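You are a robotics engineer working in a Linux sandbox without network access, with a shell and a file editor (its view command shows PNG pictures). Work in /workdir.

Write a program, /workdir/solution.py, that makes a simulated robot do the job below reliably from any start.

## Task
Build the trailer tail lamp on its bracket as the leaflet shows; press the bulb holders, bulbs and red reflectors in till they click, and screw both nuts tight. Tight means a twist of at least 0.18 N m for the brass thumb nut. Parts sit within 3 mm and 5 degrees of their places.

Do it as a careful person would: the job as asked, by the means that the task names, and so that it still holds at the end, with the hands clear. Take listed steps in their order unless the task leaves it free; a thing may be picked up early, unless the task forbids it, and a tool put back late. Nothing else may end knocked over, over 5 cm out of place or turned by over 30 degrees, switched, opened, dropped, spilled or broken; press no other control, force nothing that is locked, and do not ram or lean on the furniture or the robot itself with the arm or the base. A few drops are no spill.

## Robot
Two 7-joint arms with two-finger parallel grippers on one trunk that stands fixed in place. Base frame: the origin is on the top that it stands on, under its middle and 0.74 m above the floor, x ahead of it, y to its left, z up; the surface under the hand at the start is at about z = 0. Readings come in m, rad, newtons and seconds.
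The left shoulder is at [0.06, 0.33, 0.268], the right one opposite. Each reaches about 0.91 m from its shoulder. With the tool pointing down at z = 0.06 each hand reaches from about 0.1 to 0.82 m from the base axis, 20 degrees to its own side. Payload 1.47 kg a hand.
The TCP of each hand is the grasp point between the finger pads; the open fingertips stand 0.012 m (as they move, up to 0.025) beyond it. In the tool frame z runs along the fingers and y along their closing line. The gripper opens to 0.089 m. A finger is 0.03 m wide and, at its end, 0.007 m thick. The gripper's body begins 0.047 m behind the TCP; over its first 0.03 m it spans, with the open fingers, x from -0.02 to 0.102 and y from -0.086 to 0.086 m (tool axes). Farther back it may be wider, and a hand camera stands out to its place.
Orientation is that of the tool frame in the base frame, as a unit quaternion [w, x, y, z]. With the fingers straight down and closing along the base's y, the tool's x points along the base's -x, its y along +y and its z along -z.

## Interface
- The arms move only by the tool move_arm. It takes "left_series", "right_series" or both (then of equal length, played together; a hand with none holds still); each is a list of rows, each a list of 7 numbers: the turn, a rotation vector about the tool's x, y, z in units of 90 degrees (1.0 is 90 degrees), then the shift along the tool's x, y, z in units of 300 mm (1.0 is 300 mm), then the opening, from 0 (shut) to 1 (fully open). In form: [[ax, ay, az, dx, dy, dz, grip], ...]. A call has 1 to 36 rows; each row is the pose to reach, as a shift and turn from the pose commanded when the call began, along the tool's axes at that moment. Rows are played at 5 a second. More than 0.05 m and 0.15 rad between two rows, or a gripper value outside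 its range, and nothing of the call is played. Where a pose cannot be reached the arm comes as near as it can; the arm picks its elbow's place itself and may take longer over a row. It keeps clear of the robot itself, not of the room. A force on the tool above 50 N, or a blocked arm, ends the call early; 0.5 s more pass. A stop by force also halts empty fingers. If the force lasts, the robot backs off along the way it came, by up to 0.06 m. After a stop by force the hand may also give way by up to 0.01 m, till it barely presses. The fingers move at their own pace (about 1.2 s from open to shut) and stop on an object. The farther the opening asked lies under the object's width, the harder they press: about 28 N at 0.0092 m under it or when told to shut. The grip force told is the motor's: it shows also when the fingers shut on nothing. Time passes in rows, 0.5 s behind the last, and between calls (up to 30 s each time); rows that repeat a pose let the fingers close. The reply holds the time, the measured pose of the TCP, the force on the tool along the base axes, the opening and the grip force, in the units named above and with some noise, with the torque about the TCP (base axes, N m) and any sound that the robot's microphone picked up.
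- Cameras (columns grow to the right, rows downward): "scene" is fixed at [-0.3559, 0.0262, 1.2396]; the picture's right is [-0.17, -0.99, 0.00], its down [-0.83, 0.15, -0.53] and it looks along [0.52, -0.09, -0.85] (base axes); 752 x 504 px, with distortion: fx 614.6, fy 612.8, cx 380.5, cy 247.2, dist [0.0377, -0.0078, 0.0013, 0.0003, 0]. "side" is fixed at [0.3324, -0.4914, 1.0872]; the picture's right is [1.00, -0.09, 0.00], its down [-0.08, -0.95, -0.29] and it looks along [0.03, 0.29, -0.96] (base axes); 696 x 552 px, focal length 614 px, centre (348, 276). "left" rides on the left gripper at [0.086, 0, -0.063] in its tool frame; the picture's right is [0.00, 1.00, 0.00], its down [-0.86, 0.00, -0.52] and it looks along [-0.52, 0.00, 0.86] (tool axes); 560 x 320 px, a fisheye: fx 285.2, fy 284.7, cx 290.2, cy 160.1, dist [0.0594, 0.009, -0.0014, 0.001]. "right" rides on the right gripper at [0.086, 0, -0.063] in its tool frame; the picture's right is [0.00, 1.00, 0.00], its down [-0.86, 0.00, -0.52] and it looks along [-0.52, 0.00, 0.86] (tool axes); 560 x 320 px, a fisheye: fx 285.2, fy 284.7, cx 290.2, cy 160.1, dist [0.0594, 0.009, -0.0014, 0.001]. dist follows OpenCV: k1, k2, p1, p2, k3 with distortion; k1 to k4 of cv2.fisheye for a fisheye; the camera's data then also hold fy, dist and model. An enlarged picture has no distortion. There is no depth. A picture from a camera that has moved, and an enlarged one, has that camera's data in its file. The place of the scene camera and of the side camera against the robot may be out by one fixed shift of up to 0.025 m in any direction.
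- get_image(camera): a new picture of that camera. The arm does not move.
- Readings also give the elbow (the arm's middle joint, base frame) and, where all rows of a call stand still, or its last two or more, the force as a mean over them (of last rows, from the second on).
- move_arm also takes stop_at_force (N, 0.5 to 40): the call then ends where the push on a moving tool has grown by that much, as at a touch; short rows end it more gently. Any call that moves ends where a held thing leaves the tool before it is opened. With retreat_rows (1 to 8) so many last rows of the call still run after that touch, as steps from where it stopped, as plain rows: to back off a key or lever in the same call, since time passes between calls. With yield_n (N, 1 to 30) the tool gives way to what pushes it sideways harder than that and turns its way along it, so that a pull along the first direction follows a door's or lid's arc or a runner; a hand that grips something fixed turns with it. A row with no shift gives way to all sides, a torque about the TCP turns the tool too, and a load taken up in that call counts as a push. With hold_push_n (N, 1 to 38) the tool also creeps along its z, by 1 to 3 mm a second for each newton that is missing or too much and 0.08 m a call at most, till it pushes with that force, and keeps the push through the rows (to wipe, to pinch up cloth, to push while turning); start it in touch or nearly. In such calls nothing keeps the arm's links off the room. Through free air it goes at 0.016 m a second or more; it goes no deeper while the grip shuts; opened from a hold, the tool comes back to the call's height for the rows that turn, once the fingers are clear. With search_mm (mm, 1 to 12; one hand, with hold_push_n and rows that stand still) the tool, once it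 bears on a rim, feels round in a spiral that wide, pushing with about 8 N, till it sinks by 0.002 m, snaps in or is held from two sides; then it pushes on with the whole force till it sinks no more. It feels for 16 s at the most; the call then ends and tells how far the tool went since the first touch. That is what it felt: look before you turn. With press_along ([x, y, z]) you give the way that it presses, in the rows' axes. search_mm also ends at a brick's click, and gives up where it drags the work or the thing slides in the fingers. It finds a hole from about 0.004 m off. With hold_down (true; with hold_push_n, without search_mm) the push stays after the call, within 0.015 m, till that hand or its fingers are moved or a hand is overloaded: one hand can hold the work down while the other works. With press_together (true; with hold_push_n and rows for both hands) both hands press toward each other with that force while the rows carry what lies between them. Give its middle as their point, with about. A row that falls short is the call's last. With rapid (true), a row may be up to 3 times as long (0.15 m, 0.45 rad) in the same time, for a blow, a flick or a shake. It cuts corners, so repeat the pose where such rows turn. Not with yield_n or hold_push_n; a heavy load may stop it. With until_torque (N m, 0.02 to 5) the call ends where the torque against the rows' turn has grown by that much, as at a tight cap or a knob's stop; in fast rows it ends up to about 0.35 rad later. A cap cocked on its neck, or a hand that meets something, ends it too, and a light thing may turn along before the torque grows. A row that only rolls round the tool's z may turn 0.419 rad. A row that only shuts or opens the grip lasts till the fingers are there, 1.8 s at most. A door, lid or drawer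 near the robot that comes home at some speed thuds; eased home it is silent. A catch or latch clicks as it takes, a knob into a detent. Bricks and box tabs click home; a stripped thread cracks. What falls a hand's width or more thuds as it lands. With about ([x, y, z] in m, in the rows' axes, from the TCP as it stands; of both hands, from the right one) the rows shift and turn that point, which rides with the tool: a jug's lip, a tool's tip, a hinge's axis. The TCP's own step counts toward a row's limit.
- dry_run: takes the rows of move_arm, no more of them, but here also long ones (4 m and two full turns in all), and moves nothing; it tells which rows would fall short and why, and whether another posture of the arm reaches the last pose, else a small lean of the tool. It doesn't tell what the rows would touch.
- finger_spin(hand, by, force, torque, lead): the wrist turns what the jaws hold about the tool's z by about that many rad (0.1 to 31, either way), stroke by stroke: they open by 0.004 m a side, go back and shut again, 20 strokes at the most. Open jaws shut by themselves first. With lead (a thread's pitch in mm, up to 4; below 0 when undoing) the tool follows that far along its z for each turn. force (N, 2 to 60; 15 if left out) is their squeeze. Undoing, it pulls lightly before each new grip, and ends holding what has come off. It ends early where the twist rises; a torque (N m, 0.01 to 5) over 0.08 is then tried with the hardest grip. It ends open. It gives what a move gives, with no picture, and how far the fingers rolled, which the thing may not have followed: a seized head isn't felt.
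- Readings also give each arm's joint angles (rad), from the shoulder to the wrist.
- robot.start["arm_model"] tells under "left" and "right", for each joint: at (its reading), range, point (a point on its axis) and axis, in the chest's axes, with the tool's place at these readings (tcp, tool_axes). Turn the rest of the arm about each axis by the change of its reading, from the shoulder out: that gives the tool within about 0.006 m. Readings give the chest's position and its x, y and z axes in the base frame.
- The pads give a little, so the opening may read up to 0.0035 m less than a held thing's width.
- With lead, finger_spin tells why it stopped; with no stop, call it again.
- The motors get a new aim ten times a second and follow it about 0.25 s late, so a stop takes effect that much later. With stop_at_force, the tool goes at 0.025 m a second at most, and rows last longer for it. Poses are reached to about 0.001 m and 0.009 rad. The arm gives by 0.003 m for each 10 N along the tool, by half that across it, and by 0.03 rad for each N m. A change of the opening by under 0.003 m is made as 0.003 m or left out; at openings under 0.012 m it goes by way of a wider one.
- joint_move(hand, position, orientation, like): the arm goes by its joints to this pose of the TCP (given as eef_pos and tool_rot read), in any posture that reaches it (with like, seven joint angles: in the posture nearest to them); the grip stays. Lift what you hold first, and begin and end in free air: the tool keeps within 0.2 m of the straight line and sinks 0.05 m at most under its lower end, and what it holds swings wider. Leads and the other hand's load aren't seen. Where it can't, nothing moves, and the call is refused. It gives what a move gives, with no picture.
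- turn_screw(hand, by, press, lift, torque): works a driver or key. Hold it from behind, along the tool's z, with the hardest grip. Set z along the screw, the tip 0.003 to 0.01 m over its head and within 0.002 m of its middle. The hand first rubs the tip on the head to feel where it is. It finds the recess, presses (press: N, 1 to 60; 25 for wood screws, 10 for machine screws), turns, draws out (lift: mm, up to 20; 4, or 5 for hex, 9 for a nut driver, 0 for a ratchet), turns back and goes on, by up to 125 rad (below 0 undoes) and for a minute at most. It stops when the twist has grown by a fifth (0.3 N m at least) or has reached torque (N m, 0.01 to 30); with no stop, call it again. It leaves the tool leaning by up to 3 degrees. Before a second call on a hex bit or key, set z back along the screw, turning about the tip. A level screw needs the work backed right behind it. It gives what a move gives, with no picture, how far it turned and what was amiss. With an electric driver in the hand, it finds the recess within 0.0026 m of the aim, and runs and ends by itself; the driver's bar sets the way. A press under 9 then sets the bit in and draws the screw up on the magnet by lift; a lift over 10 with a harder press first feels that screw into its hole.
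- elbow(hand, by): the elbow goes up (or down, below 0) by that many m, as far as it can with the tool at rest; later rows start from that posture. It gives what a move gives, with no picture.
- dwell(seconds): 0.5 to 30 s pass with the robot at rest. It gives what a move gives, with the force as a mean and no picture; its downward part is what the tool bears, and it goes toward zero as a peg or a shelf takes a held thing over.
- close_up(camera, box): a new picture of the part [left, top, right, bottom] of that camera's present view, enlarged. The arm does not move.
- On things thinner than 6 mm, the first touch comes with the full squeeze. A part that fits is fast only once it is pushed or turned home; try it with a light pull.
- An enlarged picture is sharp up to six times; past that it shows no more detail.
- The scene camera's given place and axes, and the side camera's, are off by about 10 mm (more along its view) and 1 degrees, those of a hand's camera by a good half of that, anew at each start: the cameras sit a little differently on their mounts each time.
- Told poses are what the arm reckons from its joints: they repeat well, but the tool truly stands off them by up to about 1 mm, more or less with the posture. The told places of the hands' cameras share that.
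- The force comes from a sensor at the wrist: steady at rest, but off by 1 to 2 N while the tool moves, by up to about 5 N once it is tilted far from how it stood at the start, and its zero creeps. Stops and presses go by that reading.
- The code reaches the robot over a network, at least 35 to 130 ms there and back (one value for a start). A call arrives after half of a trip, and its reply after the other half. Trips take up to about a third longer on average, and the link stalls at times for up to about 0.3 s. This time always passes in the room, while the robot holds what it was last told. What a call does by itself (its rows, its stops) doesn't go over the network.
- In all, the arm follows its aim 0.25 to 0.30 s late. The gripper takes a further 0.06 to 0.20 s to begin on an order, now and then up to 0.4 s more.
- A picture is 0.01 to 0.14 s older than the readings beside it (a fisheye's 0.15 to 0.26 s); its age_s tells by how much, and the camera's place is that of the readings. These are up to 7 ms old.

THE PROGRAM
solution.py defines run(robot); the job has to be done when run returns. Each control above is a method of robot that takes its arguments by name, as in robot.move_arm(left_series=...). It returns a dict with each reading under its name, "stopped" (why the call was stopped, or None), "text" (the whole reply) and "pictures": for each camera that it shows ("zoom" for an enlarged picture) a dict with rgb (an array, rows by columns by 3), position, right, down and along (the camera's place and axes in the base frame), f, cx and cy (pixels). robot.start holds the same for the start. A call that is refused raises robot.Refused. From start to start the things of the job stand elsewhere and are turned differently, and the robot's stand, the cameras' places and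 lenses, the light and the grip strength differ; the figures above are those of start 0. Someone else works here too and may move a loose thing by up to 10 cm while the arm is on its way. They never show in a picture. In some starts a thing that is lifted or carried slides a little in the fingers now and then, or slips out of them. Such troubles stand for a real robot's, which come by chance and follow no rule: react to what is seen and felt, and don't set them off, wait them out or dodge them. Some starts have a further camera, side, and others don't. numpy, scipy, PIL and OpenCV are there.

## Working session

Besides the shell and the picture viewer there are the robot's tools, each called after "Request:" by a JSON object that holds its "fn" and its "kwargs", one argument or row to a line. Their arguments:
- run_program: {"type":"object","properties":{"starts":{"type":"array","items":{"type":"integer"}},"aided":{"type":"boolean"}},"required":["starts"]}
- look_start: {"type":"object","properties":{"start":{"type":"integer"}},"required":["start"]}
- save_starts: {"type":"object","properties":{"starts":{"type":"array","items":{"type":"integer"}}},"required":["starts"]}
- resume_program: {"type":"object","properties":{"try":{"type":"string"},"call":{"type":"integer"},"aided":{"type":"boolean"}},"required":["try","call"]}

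Start 0 reads:
clock: 0.0
left_eef_pos: [0.375, 0.1116, 0.3576]
left_tool_rot: [0.0, 0.0, 1.0, 0.0]
left_contact_force: [0.0, 0.0, 0.0]
left_wrist_torque: [0.0, 0.0, 0.0]
left_gripper_width: 0.0889
left_gripper_force: 0.1
left_joint angles: [0.883, -0.326, -0.225, 1.99, -0.072, 1.471, -2.466]
left_elbow: [0.0402, 0.373, 0.5619]
right_eef_pos: [0.4407, -0.3231, 0.2924]
right_tool_rot: [0.0, -0.001, 1.0, -0.001]
right_contact_force: [0.0, 0.0, 0.0]
right_wrist_torque: [0.0, 0.0, 0.0]
right_gripper_width: 0.0889
right_gripper_force: 0.0
right_joint angles: [1.398, -0.812, -0.991, 2.142, -0.654, 1.536, -2.527]
right_elbow: [0.0701, -0.528, 0.49]
chest position: [-0.0, -0.0001, 0.2678]
chest axes: [[1.0, 0.0002, 0.0], [-0.0002, 1.0, 0.0], [0.0, 0.0, 1.0]]
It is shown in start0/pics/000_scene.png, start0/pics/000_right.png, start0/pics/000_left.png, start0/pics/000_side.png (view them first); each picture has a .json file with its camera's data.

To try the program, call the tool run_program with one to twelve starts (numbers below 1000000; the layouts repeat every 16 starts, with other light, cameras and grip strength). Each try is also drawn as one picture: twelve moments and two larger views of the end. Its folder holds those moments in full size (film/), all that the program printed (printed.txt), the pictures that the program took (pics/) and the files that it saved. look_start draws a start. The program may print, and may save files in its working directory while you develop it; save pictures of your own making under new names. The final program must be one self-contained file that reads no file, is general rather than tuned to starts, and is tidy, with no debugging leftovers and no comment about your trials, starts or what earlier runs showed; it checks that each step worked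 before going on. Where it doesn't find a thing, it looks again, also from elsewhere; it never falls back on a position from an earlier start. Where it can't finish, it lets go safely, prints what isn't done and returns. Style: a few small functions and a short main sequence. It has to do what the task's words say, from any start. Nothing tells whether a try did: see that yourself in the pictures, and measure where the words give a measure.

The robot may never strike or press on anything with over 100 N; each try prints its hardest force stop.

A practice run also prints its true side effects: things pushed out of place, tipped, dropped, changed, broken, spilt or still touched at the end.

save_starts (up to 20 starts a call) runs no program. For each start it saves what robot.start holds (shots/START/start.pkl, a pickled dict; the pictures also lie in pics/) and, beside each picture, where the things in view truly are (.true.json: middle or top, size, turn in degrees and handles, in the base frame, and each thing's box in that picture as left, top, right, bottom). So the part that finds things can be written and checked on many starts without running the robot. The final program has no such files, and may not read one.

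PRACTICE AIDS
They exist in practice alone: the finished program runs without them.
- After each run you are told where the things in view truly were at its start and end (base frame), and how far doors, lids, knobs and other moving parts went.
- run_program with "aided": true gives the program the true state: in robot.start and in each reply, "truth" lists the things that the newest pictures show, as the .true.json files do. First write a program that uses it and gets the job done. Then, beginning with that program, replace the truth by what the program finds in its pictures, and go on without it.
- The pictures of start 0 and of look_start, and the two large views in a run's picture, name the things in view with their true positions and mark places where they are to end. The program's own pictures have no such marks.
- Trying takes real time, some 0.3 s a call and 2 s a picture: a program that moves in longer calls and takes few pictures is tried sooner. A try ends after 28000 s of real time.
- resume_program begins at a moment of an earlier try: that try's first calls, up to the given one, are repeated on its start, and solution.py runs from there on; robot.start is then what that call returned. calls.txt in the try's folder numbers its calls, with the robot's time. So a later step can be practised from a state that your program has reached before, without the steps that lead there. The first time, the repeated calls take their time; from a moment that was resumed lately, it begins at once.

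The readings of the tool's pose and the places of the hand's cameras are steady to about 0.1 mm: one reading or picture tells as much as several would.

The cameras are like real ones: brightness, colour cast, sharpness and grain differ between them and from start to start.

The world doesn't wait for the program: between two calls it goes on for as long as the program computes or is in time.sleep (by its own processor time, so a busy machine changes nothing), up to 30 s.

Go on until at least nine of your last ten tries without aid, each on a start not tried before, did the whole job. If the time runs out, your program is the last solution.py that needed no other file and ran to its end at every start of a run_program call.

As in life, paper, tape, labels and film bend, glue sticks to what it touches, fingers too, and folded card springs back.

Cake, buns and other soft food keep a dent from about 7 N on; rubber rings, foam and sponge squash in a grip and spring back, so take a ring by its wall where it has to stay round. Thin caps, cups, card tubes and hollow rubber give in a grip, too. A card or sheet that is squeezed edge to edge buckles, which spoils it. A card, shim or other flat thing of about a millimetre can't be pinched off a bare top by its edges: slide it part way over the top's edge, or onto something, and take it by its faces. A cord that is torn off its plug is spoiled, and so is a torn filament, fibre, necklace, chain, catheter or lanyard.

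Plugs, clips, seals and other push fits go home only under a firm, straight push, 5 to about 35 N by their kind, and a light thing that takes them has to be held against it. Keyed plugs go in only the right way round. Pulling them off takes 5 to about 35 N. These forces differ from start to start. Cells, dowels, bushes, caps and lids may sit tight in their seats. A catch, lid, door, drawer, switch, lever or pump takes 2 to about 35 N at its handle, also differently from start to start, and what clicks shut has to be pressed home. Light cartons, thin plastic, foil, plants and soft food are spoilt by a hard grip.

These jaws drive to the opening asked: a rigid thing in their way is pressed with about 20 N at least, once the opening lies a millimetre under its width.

```bash
cd /workdir; ls -laR . | head -60; cat start0/pics/*.json; nproc; free -g; python3 -c "import cv2, scipy, numpy; print(cv2.__version__, scipy.__version__, numpy.__version__)"
```

```text
.:
total 16
drwxr-xr-x  4 agent agent 4096 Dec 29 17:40 .
drwxr-xr-x 22 root  root  4096 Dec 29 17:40 ..
drwxr-xr-x  2 agent agent 4096 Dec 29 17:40 pics
drwxr-xr-x  3 agent agent 4096 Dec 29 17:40 start0

./pics:
total 8
drwxr-xr-x 2 agent agent 4096 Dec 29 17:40 .
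drwxr-xr-x 4 agent agent 4096 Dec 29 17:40 ..

./start0:
total 12
drwxr-xr-x 3 agent agent 4096 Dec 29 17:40 .
drwxr-xr-x 4 agent agent 4096 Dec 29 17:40 ..
drwxr-xr-x 2 agent agent 4096 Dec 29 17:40 pics

./start0/pics:
total 1724
drwxr-xr-x 2 agent agent   4096 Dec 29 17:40 .
drwxr-xr-x 3 agent agent   4096 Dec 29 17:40 ..
-rw-r--r-- 1 agent agent    269 Jan  1  1970 000_left.json
-rw-r--r-- 1 agent agent 264048 Jan  1  1970 000_left.png
-rw-r--r-- 1 agent agent    270 Jan  1  1970 000_right.json
-rw-r--r-- 1 agent agent 292084 Jan  1  1970 000_right.png
-rw-r--r-- 1 agent agent    278 Jan  1  1970 000_scene.json
-rw-r--r-- 1 agent agent 555403 Jan  1  1970 000_scene.png
-rw-r--r-- 1 agent agent    199 Jan  1  1970 000_side.json
-rw-r--r-- 1 agent agent 619059 Jan  1  1970 000_side.png
{"position": [0.2895, 0.1112, 0.4207], "right": [-0.0008, 1.0, 0.0003], "down": [0.8563, 0.0005, 0.5165], "along": [0.5165, 0.0007, -0.8563], "f": 285.2, "cx": 290.2, "cy": 160.1, "fy": 284.7, "dist": [0.0594, 0.009, -0.0014, 0.001], "model": "fisheye", "age_s": 0.226}{"position": [0.3545, -0.3234, 0.3562], "right": [-0.0033, 1.0, -0.001], "down": [0.8563, 0.0033, 0.5164], "along": [0.5164, 0.0009, -0.8563], "f": 285.2, "cx": 290.2, "cy": 160.1, "fy": 284.7, "dist": [0.0594, 0.009, -0.0014, 0.001], "model": "fisheye", "age_s": 0.238}{"position": [-0.3559, 0.0262, 1.2396], "right": [-0.1712, -0.9852, 0.0], "down": [-0.8349, 0.1451, -0.5309], "along": [0.5231, -0.0909, -0.8474], "f": 614.6, "cx": 380.5, "cy": 247.2, "fy": 612.8, "dist": [0.0377, -0.0078, 0.0013, 0.0003, 0], "model": "radial", "age_s": 0.102}{"position": [0.3324, -0.4914, 1.0872], "right": [0.9961, -0.0881, 0.0], "down": [-0.0842, -0.9529, -0.2914], "along": [0.0257, 0.2902, -0.9566], "f": 614.0, "cx": 348.0, "cy": 276.0, "age_s":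 0.103}2
               total        used        free      shared  buff/cache   available
Mem:               3           0           3           0           0           3
Swap:              0           0           0
4.12.0 1.16.1 2.3.5
```

View /workdir/start0/pics/000_scene.png

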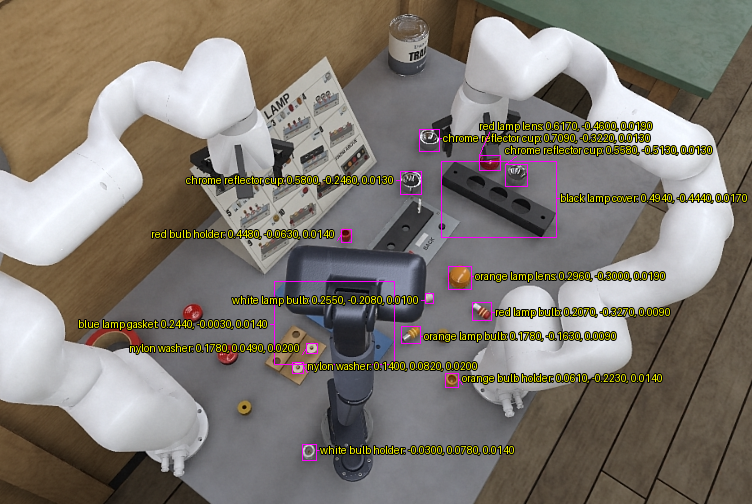

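View /workdir/start0/pics/000_right.png

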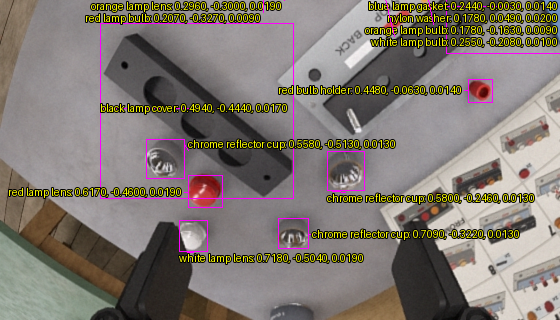

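View /workdir/start0/pics/000_left.png

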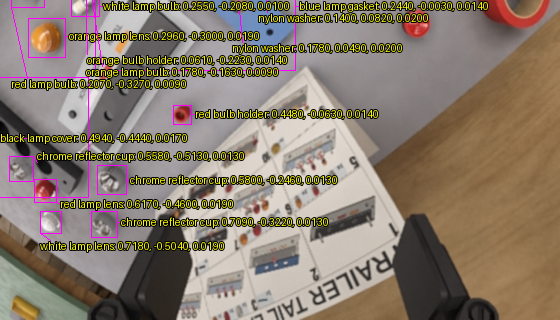

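View /workdir/start0/pics/000_side.png

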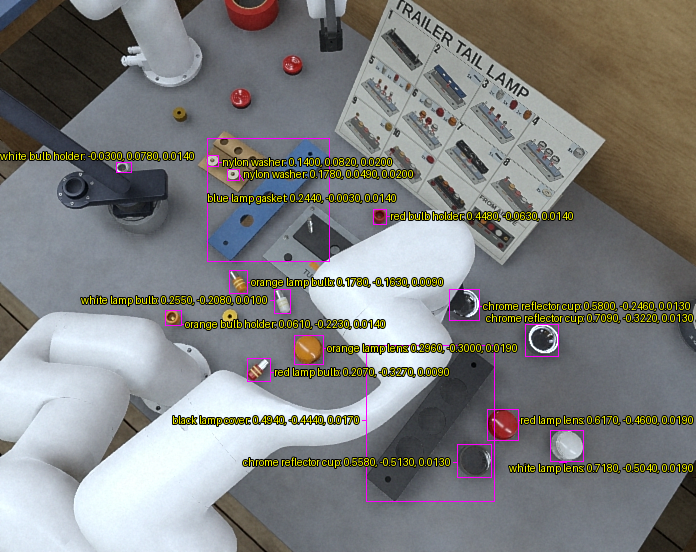

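Request:
{"fn": "save_starts", "kwargs": {
  "starts": [0,1,2,3,4,5,6,7,8,9,10,11,12,13,14,15]
}}

```text
shots/0: start.pkl, pics/000_scene.true.json, pics/000_right.true.json, pics/000_left.true.json, pics/000_side.true.json
shots/1: start.pkl, pics/000_scene.true.json, pics/000_right.true.json, pics/000_left.true.json, pics/000_side.true.json
shots/2: start.pkl, pics/000_scene.true.json, pics/000_right.true.json, pics/000_left.true.json, pics/000_side.true.json
shots/3: start.pkl, pics/000_scene.true.json, pics/000_right.true.json, pics/000_left.true.json, pics/000_side.true.json
shots/4: start.pkl, pics/000_scene.true.json, pics/000_right.true.json, pics/000_left.true.json, pics/000_side.true.json
shots/5: start.pkl, pics/000_scene.true.json, pics/000_right.true.json, pics/000_left.true.json, pics/000_side.true.json
shots/6: start.pkl, pics/000_scene.true.json, pics/000_right.true.json, pics/000_left.true.json, pics/000_side.true.json
shots/7: start.pkl, pics/000_scene.true.json, pics/000_right.true.json, pics/000_left.true.json, pics/000_side.true.json
shots/8: start.pkl, pics/000_scene.true.json, pics/000_right.true.json, pics/000_left.true.json, pics/000_side.true.json
shots/9: start.pkl, pics/000_scene.true.json, pics/000_right.true.json, pics/000_left.true.json, pics/000_side.true.json
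shots/10: start.pkl, pics/000_scene.true.json, pics/000_right.true.json, pics/000_left.true.json, pics/000_side.true.json
shots/11: start.pkl, pics/000_scene.true.json, pics/000_right.true.json, pics/000_left.true.json, pics/000_side.true.json
shots/12: start.pkl, pics/000_scene.true.json, pics/000_right.true.json, pics/000_left.true.json, pics/000_side.true.json
shots/13: start.pkl, pics/000_scene.true.json, pics/000_right.true.json, pics/000_left.true.json, pics/000_side.true.json
shots/14: start.pkl, pics/000_scene.true.json, pics/000_right.true.json, pics/000_left.true.json, pics/000_side.true.json
shots/15: start.pkl, pics/000_scene.true.json, pics/000_right.true.json, pics/000_left.true.json, pics/000_side.true.json
```

```bash
cd /workdir; ls shots/0 shots/0/pics; cat shots/0/pics/000_scene.true.json; echo; cat shots/0/pics/000_side.true.json; python3 -c "
import pickle
d=pickle.load(open('shots/0/start.pkl','rb'))
for k,v in d.items():
    if k=='pictures':
        for c,p in v.items(): print(c,{a:(b if a!='rgb' else b.shape) for a,b in p.items()})
    else: print(k,repr(v))
"
```

```text
shots/0:
pics
start.pkl

shots/0/pics:
000_left.json
000_left.png
000_left.true.json
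000_right.json
000_right.png
000_right.true.json
000_scene.json
000_scene.png
000_scene.true.json
000_side.json
000_side.png
000_side.true.json
{"time_s": 0.0, "things": [{"name": "blue lamp gasket", "centre": [0.244, -0.003, 0.014], "size": [0.28, 0.06, 0.004], "yaw": 45.0, "tilt": 0, "foot_top_z": [0.012, 0.016], "box": [274, 281, 394, 364]}, {"name": "black lamp cover", "centre": [0.494, -0.444, 0.017], "size": [0.28, 0.06, 0.034], "yaw": 46.0, "tilt": 0, "foot_top_z": [0.0, 0.034], "box": [441, 161, 556, 237]}, {"name": "chrome reflector cup", "centre": [0.558, -0.513, 0.013], "size": [0.051, 0.051, 0.026], "yaw": 77.0, "tilt": 0, "foot_top_z": [0.0, 0.026], "box": [505, 164, 527, 186]}, {"name": "orange lamp lens", "centre": [0.296, -0.3, 0.019], "size": [0.051, 0.051, 0.038], "yaw": -13.0, "tilt": 0, "foot_top_z": [0.0, 0.038], "box": [448, 266, 471, 289]}, {"name": "chrome reflector cup", "centre": [0.709, -0.322, 0.013], "size": [0.051, 0.051, 0.026], "yaw": 171.0, "tilt": 0, "foot_top_z": [0.0, 0.026], "box": [419, 129, 439, 151]}, {"name": "red lamp lens", "centre": [0.617, -0.46, 0.019], "size": [0.051, 0.051, 0.038], "yaw": 41.0, "tilt": 0, "foot_top_z": [0.0, 0.038], "box": [479, 155, 500, 170]}, {"name": "chrome reflector cup", "centre": [0.58, -0.246, 0.013], "size": [0.051, 0.051, 0.026], "yaw": 93.0, "tilt": 0, "foot_top_z": [0.0, 0.026], "box": [400, 171, 421, 194]}, {"name": "white lamp lens", "centre": [0.718, -0.504, 0.019], "size": [0.051, 0.051, 0.038], "yaw": -156.0, "tilt": 0, "foot_top_z": [0.0, 0.038]}, {"name": "nylon washer", "centre": [0.14, 0.082, 0.02], "size": [0.022, 0.022, 0.003], "yaw": -41.0, "tilt": 0, "foot_top_z": [0.018, 0.021], "box": [292, 362, 303, 373]}, {"name": "nylon washer", "centre": [0.178, 0.049, 0.02], "size": [0.022,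 0.022, 0.003], "yaw": -41.0, "tilt": 0, "foot_top_z": [0.018, 0.021], "box": [306, 343, 317, 353]}, {"name": "orange bulb holder", "centre": [0.061, -0.223, 0.014], "size": [0.024, 0.024, 0.028], "yaw": 153.0, "tilt": 0, "foot_top_z": [0.0, 0.028], "box": [445, 373, 458, 387]}, {"name": "orange lamp bulb", "centre": [0.178, -0.163, 0.009], "size": [0.019, 0.019, 0.043], "yaw": -148.0, "tilt": 91, "foot_top_z": [-0.002, 0.02], "box": [401, 326, 420, 343]}, {"name": "red bulb holder", "centre": [0.448, -0.063, 0.014], "size": [0.024, 0.024, 0.028], "yaw": -76.0, "tilt": 0, "foot_top_z": [0.0, 0.028], "box": [341, 229, 351, 242]}, {"name": "red lamp bulb", "centre": [0.207, -0.327, 0.009], "size": [0.019, 0.019, 0.043], "yaw": -140.0, "tilt": 91, "foot_top_z": [0.0, 0.019], "box": [472, 302, 491, 320]}, {"name": "white bulb holder", "centre": [-0.03, 0.078, 0.014], "size": [0.024, 0.024, 0.028], "yaw": -9.0, "tilt": 0, "foot_top_z": [0.0, 0.028], "box": [302, 444, 316, 460]}, {"name": "white lamp bulb", "centre": [0.255, -0.208, 0.01], "size": [0.019, 0.019, 0.043], "yaw": 18.0, "tilt": 91, "foot_top_z": [-0.002, 0.022], "box": [425, 293, 433, 303]}]}
{"time_s": 0.0, "things": [{"name": "blue lamp gasket", "centre": [0.244, -0.003, 0.014], "size": [0.28, 0.06, 0.004], "yaw": 45.0, "tilt": 0, "foot_top_z": [0.012, 0.016], "box": [207, 138, 329, 261]}, {"name": "black lamp cover", "centre": [0.494, -0.444, 0.017], "size": [0.28, 0.06, 0.034], "yaw": 46.0, "tilt": 0, "foot_top_z": [0.0, 0.034], "box": [366, 345, 494, 501]}, {"name": "chrome reflector cup", "centre": [0.558, -0.513, 0.013], "size": [0.051, 0.051, 0.026], "yaw": 77.0, "tilt": 0, "foot_top_z": [0.0, 0.026], "box": [457, 444, 491, 477]}, {"name": "orange lamp lens", "centre": [0.296, -0.3, 0.019], "size": [0.051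, 0.051, 0.038], "yaw": -13.0, "tilt": 0, "foot_top_z": [0.0, 0.038], "box": [294, 335, 323, 364]}, {"name": "chrome reflector cup", "centre": [0.709, -0.322, 0.013], "size": [0.051, 0.051, 0.026], "yaw": 171.0, "tilt": 0, "foot_top_z": [0.0, 0.026], "box": [525, 324, 558, 356]}, {"name": "red lamp lens", "centre": [0.617, -0.46, 0.019], "size": [0.051, 0.051, 0.038], "yaw": 41.0, "tilt": 0, "foot_top_z": [0.0, 0.038], "box": [487, 409, 518, 440]}, {"name": "chrome reflector cup", "centre": [0.58, -0.246, 0.013], "size": [0.051, 0.051, 0.026], "yaw": 93.0, "tilt": 0, "foot_top_z": [0.0, 0.026], "box": [449, 289, 479, 320]}, {"name": "white lamp lens", "centre": [0.718, -0.504, 0.019], "size": [0.051, 0.051, 0.038], "yaw": -156.0, "tilt": 0, "foot_top_z": [0.0, 0.038], "box": [550, 430, 583, 461]}, {"name": "nylon washer", "centre": [0.14, 0.082, 0.02], "size": [0.022, 0.022, 0.003], "yaw": -41.0, "tilt": 0, "foot_top_z": [0.018, 0.021], "box": [207, 155, 218, 166]}, {"name": "nylon washer", "centre": [0.178, 0.049, 0.02], "size": [0.022, 0.022, 0.003], "yaw": -41.0, "tilt": 0, "foot_top_z": [0.018, 0.021], "box": [227, 169, 239, 180]}, {"name": "orange bulb holder", "centre": [0.061, -0.223, 0.014], "size": [0.024, 0.024, 0.028], "yaw": 153.0, "tilt": 0, "foot_top_z": [0.0, 0.028], "box": [165, 310, 181, 325]}, {"name": "orange lamp bulb", "centre": [0.178, -0.163, 0.009], "size": [0.019, 0.019, 0.043], "yaw": -148.0, "tilt": 91, "foot_top_z": [-0.002, 0.02], "box": [229, 270, 247, 293]}, {"name": "red bulb holder", "centre": [0.448, -0.063, 0.014], "size": [0.024, 0.024, 0.028], "yaw": -76.0, "tilt": 0, "foot_top_z": [0.0, 0.028], "box": [373, 209, 386, 224]}, {"name": "red lamp bulb", "centre": [0.207, -0.327, 0.009], "size": [0.019, 0.019, 0.043], "yaw": -140.0, "tilt":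 91, "foot_top_z": [0.0, 0.019], "box": [247, 358, 270, 381]}, {"name": "white bulb holder", "centre": [-0.03, 0.078, 0.014], "size": [0.024, 0.024, 0.028], "yaw": -9.0, "tilt": 0, "foot_top_z": [0.0, 0.028], "box": [116, 162, 131, 172]}, {"name": "white lamp bulb", "centre": [0.255, -0.208, 0.01], "size": [0.019, 0.019, 0.043], "yaw": 18.0, "tilt": 91, "foot_top_z": [-0.002, 0.022], "box": [274, 289, 290, 313]}]}stopped None
text 'clock: 0.0\nleft_eef_pos: [0.375, 0.1116, 0.3576]\nleft_tool_rot: [0.0, 0.0, 1.0, 0.0]\nleft_contact_force: [0.0, 0.0, 0.0]\nleft_wrist_torque: [0.0, 0.0, 0.0]\nleft_gripper_width: 0.0889\nleft_gripper_force: 0.1\nleft_joint angles: [0.883, -0.326, -0.225, 1.99, -0.072, 1.471, -2.466]\nleft_elbow: [0.0402, 0.373, 0.5619]\nright_eef_pos: [0.4407, -0.3231, 0.2924]\nright_tool_rot: [0.0, -0.001, 1.0, -0.001]\nright_contact_force: [0.0, 0.0, 0.0]\nright_wrist_torque: [0.0, 0.0, 0.0]\nright_gripper_width: 0.0889\nright_gripper_force: 0.0\nright_joint angles: [1.398, -0.812, -0.991, 2.142, -0.654, 1.536, -2.527]\nright_elbow: [0.0701, -0.528, 0.49]\nchest position: [-0.0, -0.0001, 0.2678]\nchest axes: [[1.0, 0.0002, 0.0], [-0.0002, 1.0, 0.0], [0.0, 0.0, 1.0]]'
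clock 0.0
left_eef_pos [0.375, 0.1116, 0.3576]
left_tool_rot [0.0, 0.0, 1.0, 0.0]
left_contact_force [0.0, 0.0, 0.0]
left_wrist_torque [0.0, 0.0, 0.0]
left_gripper_width 0.0889
left_gripper_force 0.1
left_joint angles [0.883, -0.326, -0.225, 1.99, -0.072, 1.471, -2.466]
left_elbow [0.0402, 0.373, 0.5619]
right_eef_pos [0.4407, -0.3231, 0.2924]
right_tool_rot [0.0, -0.001, 1.0, -0.001]
right_contact_force [0.0, 0.0, 0.0]
right_wrist_torque [0.0, 0.0, 0.0]
right_gripper_width 0.0889
right_gripper_force 0.0
right_joint angles [1.398, -0.812, -0.991, 2.142, -0.654, 1.536, -2.527]
right_elbow [0.0701, -0.528, 0.49]
chest position [-0.0, -0.0001, 0.2678]
chest axes [[1.0, 0.0002, 0.0], [-0.0002, 1.0, 0.0], [0.0, 0.0, 1.0]]
scene {'position': array([-0.3559,  0.0262,  1.2396]), 'right': array([-0.1712, -0.9852,  0.    ]), 'down': array([-0.8349,  0.1451, -0.5309]), 'along': array([ 0.5231, -0.0909, -0.8474]), 'f': 614.6, 'cx': 380.5, 'cy': 247.2, 'fy': 612.8, 'dist': array([ 0.0377, -0.0078,  0.0013,  0.0003,  0.    ]), 'model': 'radial', 'age_s': 0.102, 'rgb': (504, 752, 3)}
right {'position': array([ 0.3545, -0.3234,  0.3562]), 'right': array([-0.0033,  1.    , -0.001 ]), 'down': array([0.8563, 0.0033, 0.5164]), 'along': array([ 0.5164,  0.0009, -0.8563]), 'f': 285.2, 'cx': 290.2, 'cy': 160.1, 'fy': 284.7, 'dist': array([ 0.0594,  0.009 , -0.0014,  0.001 ]), 'model': 'fisheye', 'age_s': 0.238, 'rgb': (320, 560, 3)}
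left {'position': array([0.2895, 0.1112, 0.4207]), 'right': array([-8.e-04,  1.e+00,  3.e-04]), 'down': array([8.563e-01, 5.000e-04, 5.165e-01]), 'along': array([ 5.165e-01,  7.000e-04, -8.563e-01]), 'f': 285.2, 'cx': 290.2, 'cy': 160.1, 'fy': 284.7, 'dist': array([ 0.0594,  0.009 , -0.0014,  0.001 ]), 'model': 'fisheye', 'age_s': 0.226, 'rgb': (320, 560, 3)}
side {'position': array([ 0.3324, -0.4914,  1.0872]), 'right': array([ 0.9961, -0.0881,  0.    ]), 'down': array([-0.0842, -0.9529, -0.2914]), 'along': array([ 0.0257,  0.2902, -0.9566]), 'f': 614.0, 'cx': 348.0, 'cy': 276.0, 'age_s': 0.103, 'rgb': (552, 696, 3)}
arm_model {'left': {'at': [0.88226, -0.32603, -0.22567, 1.98985, -0.07191, 1.47061, -2.46667], 'range': [[-3.05433, 3.05433], [-2.02458, 2.05949], [-3.05433, 3.05433], [-0.05236, 3.15905], [-3.05433, 3.05433], [-1.65806, 3.10669], [-3.05433, 3.05433]], 'point': [[0.06, 0.33, 0.0], [0.06, 0.33, 0.0], [0.0004, 0.4025, 0.2776], [0.0402, 0.3725, 0.294], [0.3158, 0.159, 0.3366], [0.3158, 0.159, 0.3366], [0.375, 0.1115, 0.2395]], 'axis': [[0.0, 0.0, -1.0], [0.7722, 0.6354, 0.0], [0.2035, -0.2474, -0.9473], [0.6179, 0.783, -0.0717], [-0.7766, 0.622, 0.1003], [0.6251, 0.7805, -0.0002], [0.0003, 0.0, 1.0]], 'slides': [False, False, False, False, False, False, False], 'tcp': [0.375, 0.1115, 0.0897], 'tool_axes': [[-1.0, 0.0004, 0.0003], [0.0004, 1.0, 0.0], [-0.0003, 0.0, -1.0]]}, 'right': {'at': [1.39818, -0.81245, -0.99047, 2.14065, -0.65397, 1.53554, -2.52759], 'range': [[-3.05433, 3.05433], [-2.02458, 2.05949], [-3.05433, 3.05433], [-0.05236, 3.15905], [-3.05433, 3.05433], [-1.65806, 3.10669], [-3.05433, 3.05433]], 'point': [[0.06, -0.33, 0.0], [0.06, -0.33, 0.0], [0.0235, -0.5395, 0.2016], [0.0701, -0.5276, 0.2224], [0.3784, -0.3669, 0.2716], [0.3784, -0.3669, 0.2716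], [0.4405, -0.3231, 0.1746]], 'axis': [[0.0, 0.0, 1.0], [-0.9851, 0.1718, 0.0], [-0.1247, -0.7151, 0.6878], [-0.4413, 0.6608, 0.6071], [0.8155, 0.5777, -0.036], [-0.5781, 0.816, -0.0011], [0.0, -0.0014, -1.0]], 'slides': [False, False, False, False, False, False, False], 'tcp': [0.4405, -0.3233, 0.0248], 'tool_axes': [[-1.0, -0.0023, 0.0], [-0.0023, 1.0, -0.0014], [0.0, -0.0014, -1.0]]}}
```

```bash
cd /workdir; cat > solution.py <<'EOF'
from PIL import Image
def run(robot):
    print([m for m in dir(robot) if not m.startswith('_')])
    for i,(cam,box) in enumerate([("side",[330,0,610,270]),("side",[340,20,450,130]),("side",[400,40,510,150]),("side",[470,80,600,200]),("side",[340,90,450,200]),("side",[420,150,550,270]),("side",[190,110,340,270]),("scene",[370,190,470,280]),("side",[210,30,320,130]),("side",[150,260,330,390])]):
        r=robot.close_up(camera=cam,box=box)
        p=r['pictures']
        print(r['text'], {k:(v['rgb'].shape, v['f']) for k,v in p.items()})
        Image.fromarray(p['zoom']['rgb']).save(f'z{i}.png')
EOF
python3 - <<'EOF'
from PIL import Image
import pickle
ims=[]
W=Image.new('RGB',(752*2,504*2))
for k in range(4):
    W=Image.new('RGB',(752*2,504*2))
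    for j in range(4):
        d=pickle.load(open(f'/workdir/shots/{k*4+j}/start.pkl','rb'))
        W.paste(Image.fromarray(d['pictures']['scene']['rgb']).resize((752,504)),((j%2)*752,(j//2)*504))
        print(k*4+j,{c:(p['rgb'].shape,p['position'].tolist(),p['f']) for c,p in d['pictures'].items()})
    W.save(f'/tmp/m{k}.png')
EOF
```

```text
0 {'scene': ((504, 752, 3), [-0.3559, 0.0262, 1.2396], 614.6), 'right': ((320, 560, 3), [0.3545, -0.3234, 0.3562], 285.2), 'left': ((320, 560, 3), [0.2895, 0.1112, 0.4207], 285.2), 'side': ((552, 696, 3), [0.3324, -0.4914, 1.0872], 614.0)}
1 {'scene': ((504, 752, 3), [0.3958, 0.6437, 0.5621], 539.4), 'right': ((320, 560, 3), [0.2658, -0.4014, 0.4042], 285.2), 'left': ((320, 560, 3), [0.376, -0.0234, 0.3614], 285.2), 'side': ((552, 696, 3), [-0.0601, -0.0761, 1.1358], 543.5)}
2 {'scene': ((504, 752, 3), [0.6876, 0.935, 0.6463], 507.6), 'right': ((320, 560, 3), [0.3019, 0.0539, 0.3969], 285.2), 'left': ((320, 560, 3), [0.2861, 0.4989, 0.3871], 285.2), 'side': ((552, 696, 3), [0.2245, 0.5776, 1.4123], 758.3)}
3 {'scene': ((504, 752, 3), [0.5778, 0.9084, 0.747], 555.0), 'right': ((320, 560, 3), [0.302, 0.0513, 0.4076], 285.2), 'left': ((320, 560, 3), [0.2706, 0.4508, 0.3948], 285.2), 'side': ((552, 696, 3), [0.4704, 0.1121, 1.1372], 566.1)}
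4 {'scene': ((504, 752, 3), [0.6037, 0.8455, 0.8564], 416.9), 'right': ((320, 560, 3), [0.3683, 0.0838, 0.3368], 285.2), 'left': ((320, 560, 3), [0.1002, 0.7104, 0.3712], 285.2), 'side': ((552, 696, 3), [-0.035, 0.1919, 1.1262], 644.1)}
5 {'scene': ((504, 752, 3), [0.6227, -0.7363, 0.8559], 518.9), 'right': ((320, 560, 3), [0.2856, -0.1224, 0.3775], 285.2), 'left': ((320, 560, 3), [0.3198, 0.2204, 0.3725], 285.2), 'side': ((552, 696, 3), [0.0475, -0.9598, 0.5902], 628.9)}
6 {'scene': ((504, 752, 3), [0.6465, 0.8425, 0.8222], 679.4), 'right': ((320, 560, 3), [0.2355, -0.4076, 0.428], 285.2), 'left': ((320, 560, 3), [0.4163, 0.0191, 0.4124], 285.2), 'side': ((552, 696, 3), [-0.644, 0.6288, 0.8234], 758.3)}
7 {'scene': ((504, 752, 3), [0.7574, 0.9432, 0.8116], 560.4), 'right': ((320, 560, 3), [0.3766, 0.0083, 0.3902], 285.2), 'left': ((320, 560, 3), [0.2872, 0.5199, 0.3656], 285.2), 'side': ((552, 696, 3), [0.3015, 0.4631, 1.1445], 685.4)}
8 {'scene': ((504, 752, 3), [0.0534, 0.7377, 0.689], 625.8), 'right': ((320, 560, 3), [0.3741, -0.0532, 0.4252], 285.2), 'left': ((320, 560, 3), [0.3077, 0.3914, 0.3621], 285.2), 'side': ((552, 696, 3), [0.0747, 0.0633, 1.1133], 702.3)}
9 {'scene': ((504, 752, 3), [0.4588, -0.619, 0.8507], 508.8), 'right': ((320, 560, 3), [0.3768, -0.0057, 0.4233], 285.2), 'left': ((320, 560, 3), [0.3468, 0.4167, 0.3983], 285.2), 'side': ((552, 696, 3), [-0.0744, 0.0508, 1.075], 644.3)}
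10 {'scene': ((504, 752, 3), [0.8261, 0.199, 1.0017], 576.8), 'right': ((320, 560, 3), [0.3762, 0.0227, 0.3523], 285.2), 'left': ((320, 560, 3), [0.3757, 0.4461, 0.4226], 285.2), 'side': ((552, 696, 3), [0.0907, 0.1653, 1.1377], 718.3)}
11 {'scene': ((504, 752, 3), [0.4145, -0.795, 0.7208], 465.6), 'right': ((320, 560, 3), [0.2947, -0.0875, 0.3862], 285.2), 'left': ((320, 560, 3), [0.3209, 0.3871, 0.4002], 285.2), 'side': ((552, 696, 3), [-0.0847, -0.1379, 1.0648], 709.5)}
12 {'scene': ((504, 752, 3), [0.6652, 1.2855, 0.8653], 679.4), 'right': ((320, 560, 3), [0.3676, 0.0883, 0.3436], 285.2), 'left': ((320, 560, 3), [0.2452, 0.43, 0.4381], 285.2), 'side': ((552, 696, 3), [0.4113, 0.2971, 1.1573], 555.2)}
13 {'scene': ((504, 752, 3), [-0.0225, 0.778, 0.9482], 667.7), 'right': ((320, 560, 3), [0.3762, 0.0184, 0.4144], 285.2), 'left': ((320, 560, 3), [0.3583, 0.4643, 0.425], 285.2), 'side': ((552, 696, 3), [-0.0369, 0.004, 1.1525], 758.3)}
14 {'scene': ((504, 752, 3), [0.7997, -0.3853, 0.9232], 561.3), 'right': ((320, 560, 3), [0.3021, -0.0737, 0.3822], 285.2), 'left': ((320, 560, 3), [0.2771, 0.2878, 0.4259], 285.2), 'side': ((552, 696, 3), [0.0488, 0.8125, 0.4843], 711.7)}
15 {'scene': ((504, 752, 3), [0.9408, 0.5533, 0.8698], 452.9), 'right': ((320, 560, 3), [0.3015, 0.0564, 0.3709], 285.2), 'left': ((320, 560, 3), [0.3126, 0.502, 0.3406], 285.2), 'side': ((552, 696, 3), [0.547, 1.1275, 1.1098], 758.3)}
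```

Request:
{"fn": "run_program", "kwargs": {
  "starts": [0]
}}

```text
start 0: the program ran to its end; ended at 3 s after 10 calls; force stops 0; side effects: none; picture: runs/002_start0/film.png
truly, at the start (base frame, m): blue lamp gasket middle [0.244, -0.003, 0.014], turned 45.0 degrees; black lamp cover middle [0.494, -0.444, 0.017], turned 46.0 degrees; chrome reflector cup middle [0.558, -0.513, 0.013], turned 77.0 degrees; orange lamp lens middle [0.296, -0.3, 0.019], turned -13.0 degrees; chrome reflector cup middle [0.709, -0.322, 0.013], turned 171.0 degrees; red lamp lens middle [0.617, -0.46, 0.019], turned 41.0 degrees; chrome reflector cup middle [0.58, -0.246, 0.013], turned 93.0 degrees; white lamp lens middle [0.718, -0.504, 0.019], turned -156.0 degrees; nylon washer middle [0.14, 0.082, 0.02], turned -41.0 degrees; nylon washer middle [0.178, 0.049, 0.02], turned -41.0 degrees; orange bulb holder middle [0.061, -0.223, 0.014], turned 153.0 degrees; orange lamp bulb middle [0.178, -0.163, 0.009], turned -148.0 degrees; red bulb holder middle [0.448, -0.063, 0.014], turned -76.0 degrees; red lamp bulb middle [0.207, -0.327, 0.009], turned -140.0 degrees; white bulb holder middle [-0.03, 0.078, 0.014], turned -9.0 degrees; white lamp bulb middle [0.255, -0.208, 0.01], turned 18.0 degrees
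truly, at the end (base frame, m): blue lamp gasket middle [0.244, -0.003, 0.014], turned 45.0 degrees; black lamp cover middle [0.494, -0.444, 0.017], turned 46.0 degrees; chrome reflector cup middle [0.558, -0.513, 0.013], turned 77.0 degrees; orange lamp lens middle [0.296, -0.3, 0.019], turned -13.0 degrees; chrome reflector cup middle [0.709, -0.322, 0.013], turned 171.0 degrees; red lamp lens middle [0.617, -0.46, 0.019], turned 41.0 degrees; chrome reflector cup middle [0.58, -0.246, 0.013], turned 93.0 degrees; white lamp lens middle [0.718, -0.504, 0.019], turned -156.0 degrees; nylon washer middle [0.14, 0.082, 0.02], turned -41.0 degrees; nylon washer middle [0.178, 0.049, 0.02], turned -41.0 degrees; orange bulb holder middle [0.061, -0.223, 0.014], turned 153.0 degrees; orange lamp bulb middle [0.178, -0.163, 0.009], turned -148.0 degrees; red bulb holder middle [0.448, -0.063, 0.014], turned -76.0 degrees; red lamp bulb middle [0.207, -0.327, 0.009], turned -140.0 degrees; white bulb holder middle [-0.03, 0.078, 0.014], turned -9.0 degrees; white lamp bulb middle [0.255, -0.208, 0.01], turned 18.0 degrees
['Refused', 'start']
2.04 times; it has an f, cx and cy of its own {'zoom': ((552, 696, 3), 1255.4)}
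5.02 times; it has an f, cx and cy of its own {'zoom': ((552, 696, 3), 3081.3)}
5.02 times; it has an f, cx and cy of its own {'zoom': ((552, 696, 3), 3081.3)}
4.60 times; it has an f, cx and cy of its own {'zoom': ((552, 696, 3), 2824.6)}
5.02 times; it has an f, cx and cy of its own {'zoom': ((552, 696, 3), 3081.3)}
4.60 times; it has an f, cx and cy of its own {'zoom': ((552, 696, 3), 2824.6)}
3.45 times; it has an f, cx and cy of its own {'zoom': ((552, 696, 3), 2118.4)}
5.58 times; it has an f, cx and cy of its own {'zoom': ((503, 752, 3), 3427.8)}
5.52 times; it has an f, cx and cy of its own {'zoom': ((552, 696, 3), 3389.5)}
3.87 times; it has an f, cx and cy of its own {'zoom': ((552, 696, 3), 2374.3)}
```

```bash
cd /workdir; ls -R runs | head -50; cat runs/002_start0/calls.txt
```

```text
runs:
002_start0

runs/002_start0:
calls.txt
film
film.png
pics
printed.txt
solution.py
z0.png
z1.png
z2.png
z3.png
z4.png
z5.png
z6.png
z7.png
z8.png
z9.png

runs/002_start0/film:
00_0s.png
01_0s.png
02_0s.png
03_0s.png
04_0s.png
05_0s.png
06_3s.png
07_3s.png
08_3s.png
09_3s.png
10_3s.png
11_3s.png

runs/002_start0/pics:
000_left.json
000_left.png
000_right.json
000_right.png
000_scene.json
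000_scene.png
000_side.json
000_side.png
001_zoom.json
001_zoom.png
002_zoom.json
002_zoom.png
003_zoom.json
003_zoom.png
1 0.1 s close_up
2 0.3 s close_up
3 0.6 s close_up
4 0.9 s close_up
5 1.1 s close_up
6 1.4 s close_up
7 1.7 s close_up
8 2.0 s close_up
9 2.3 s close_up
10 2.6 s close_up
```

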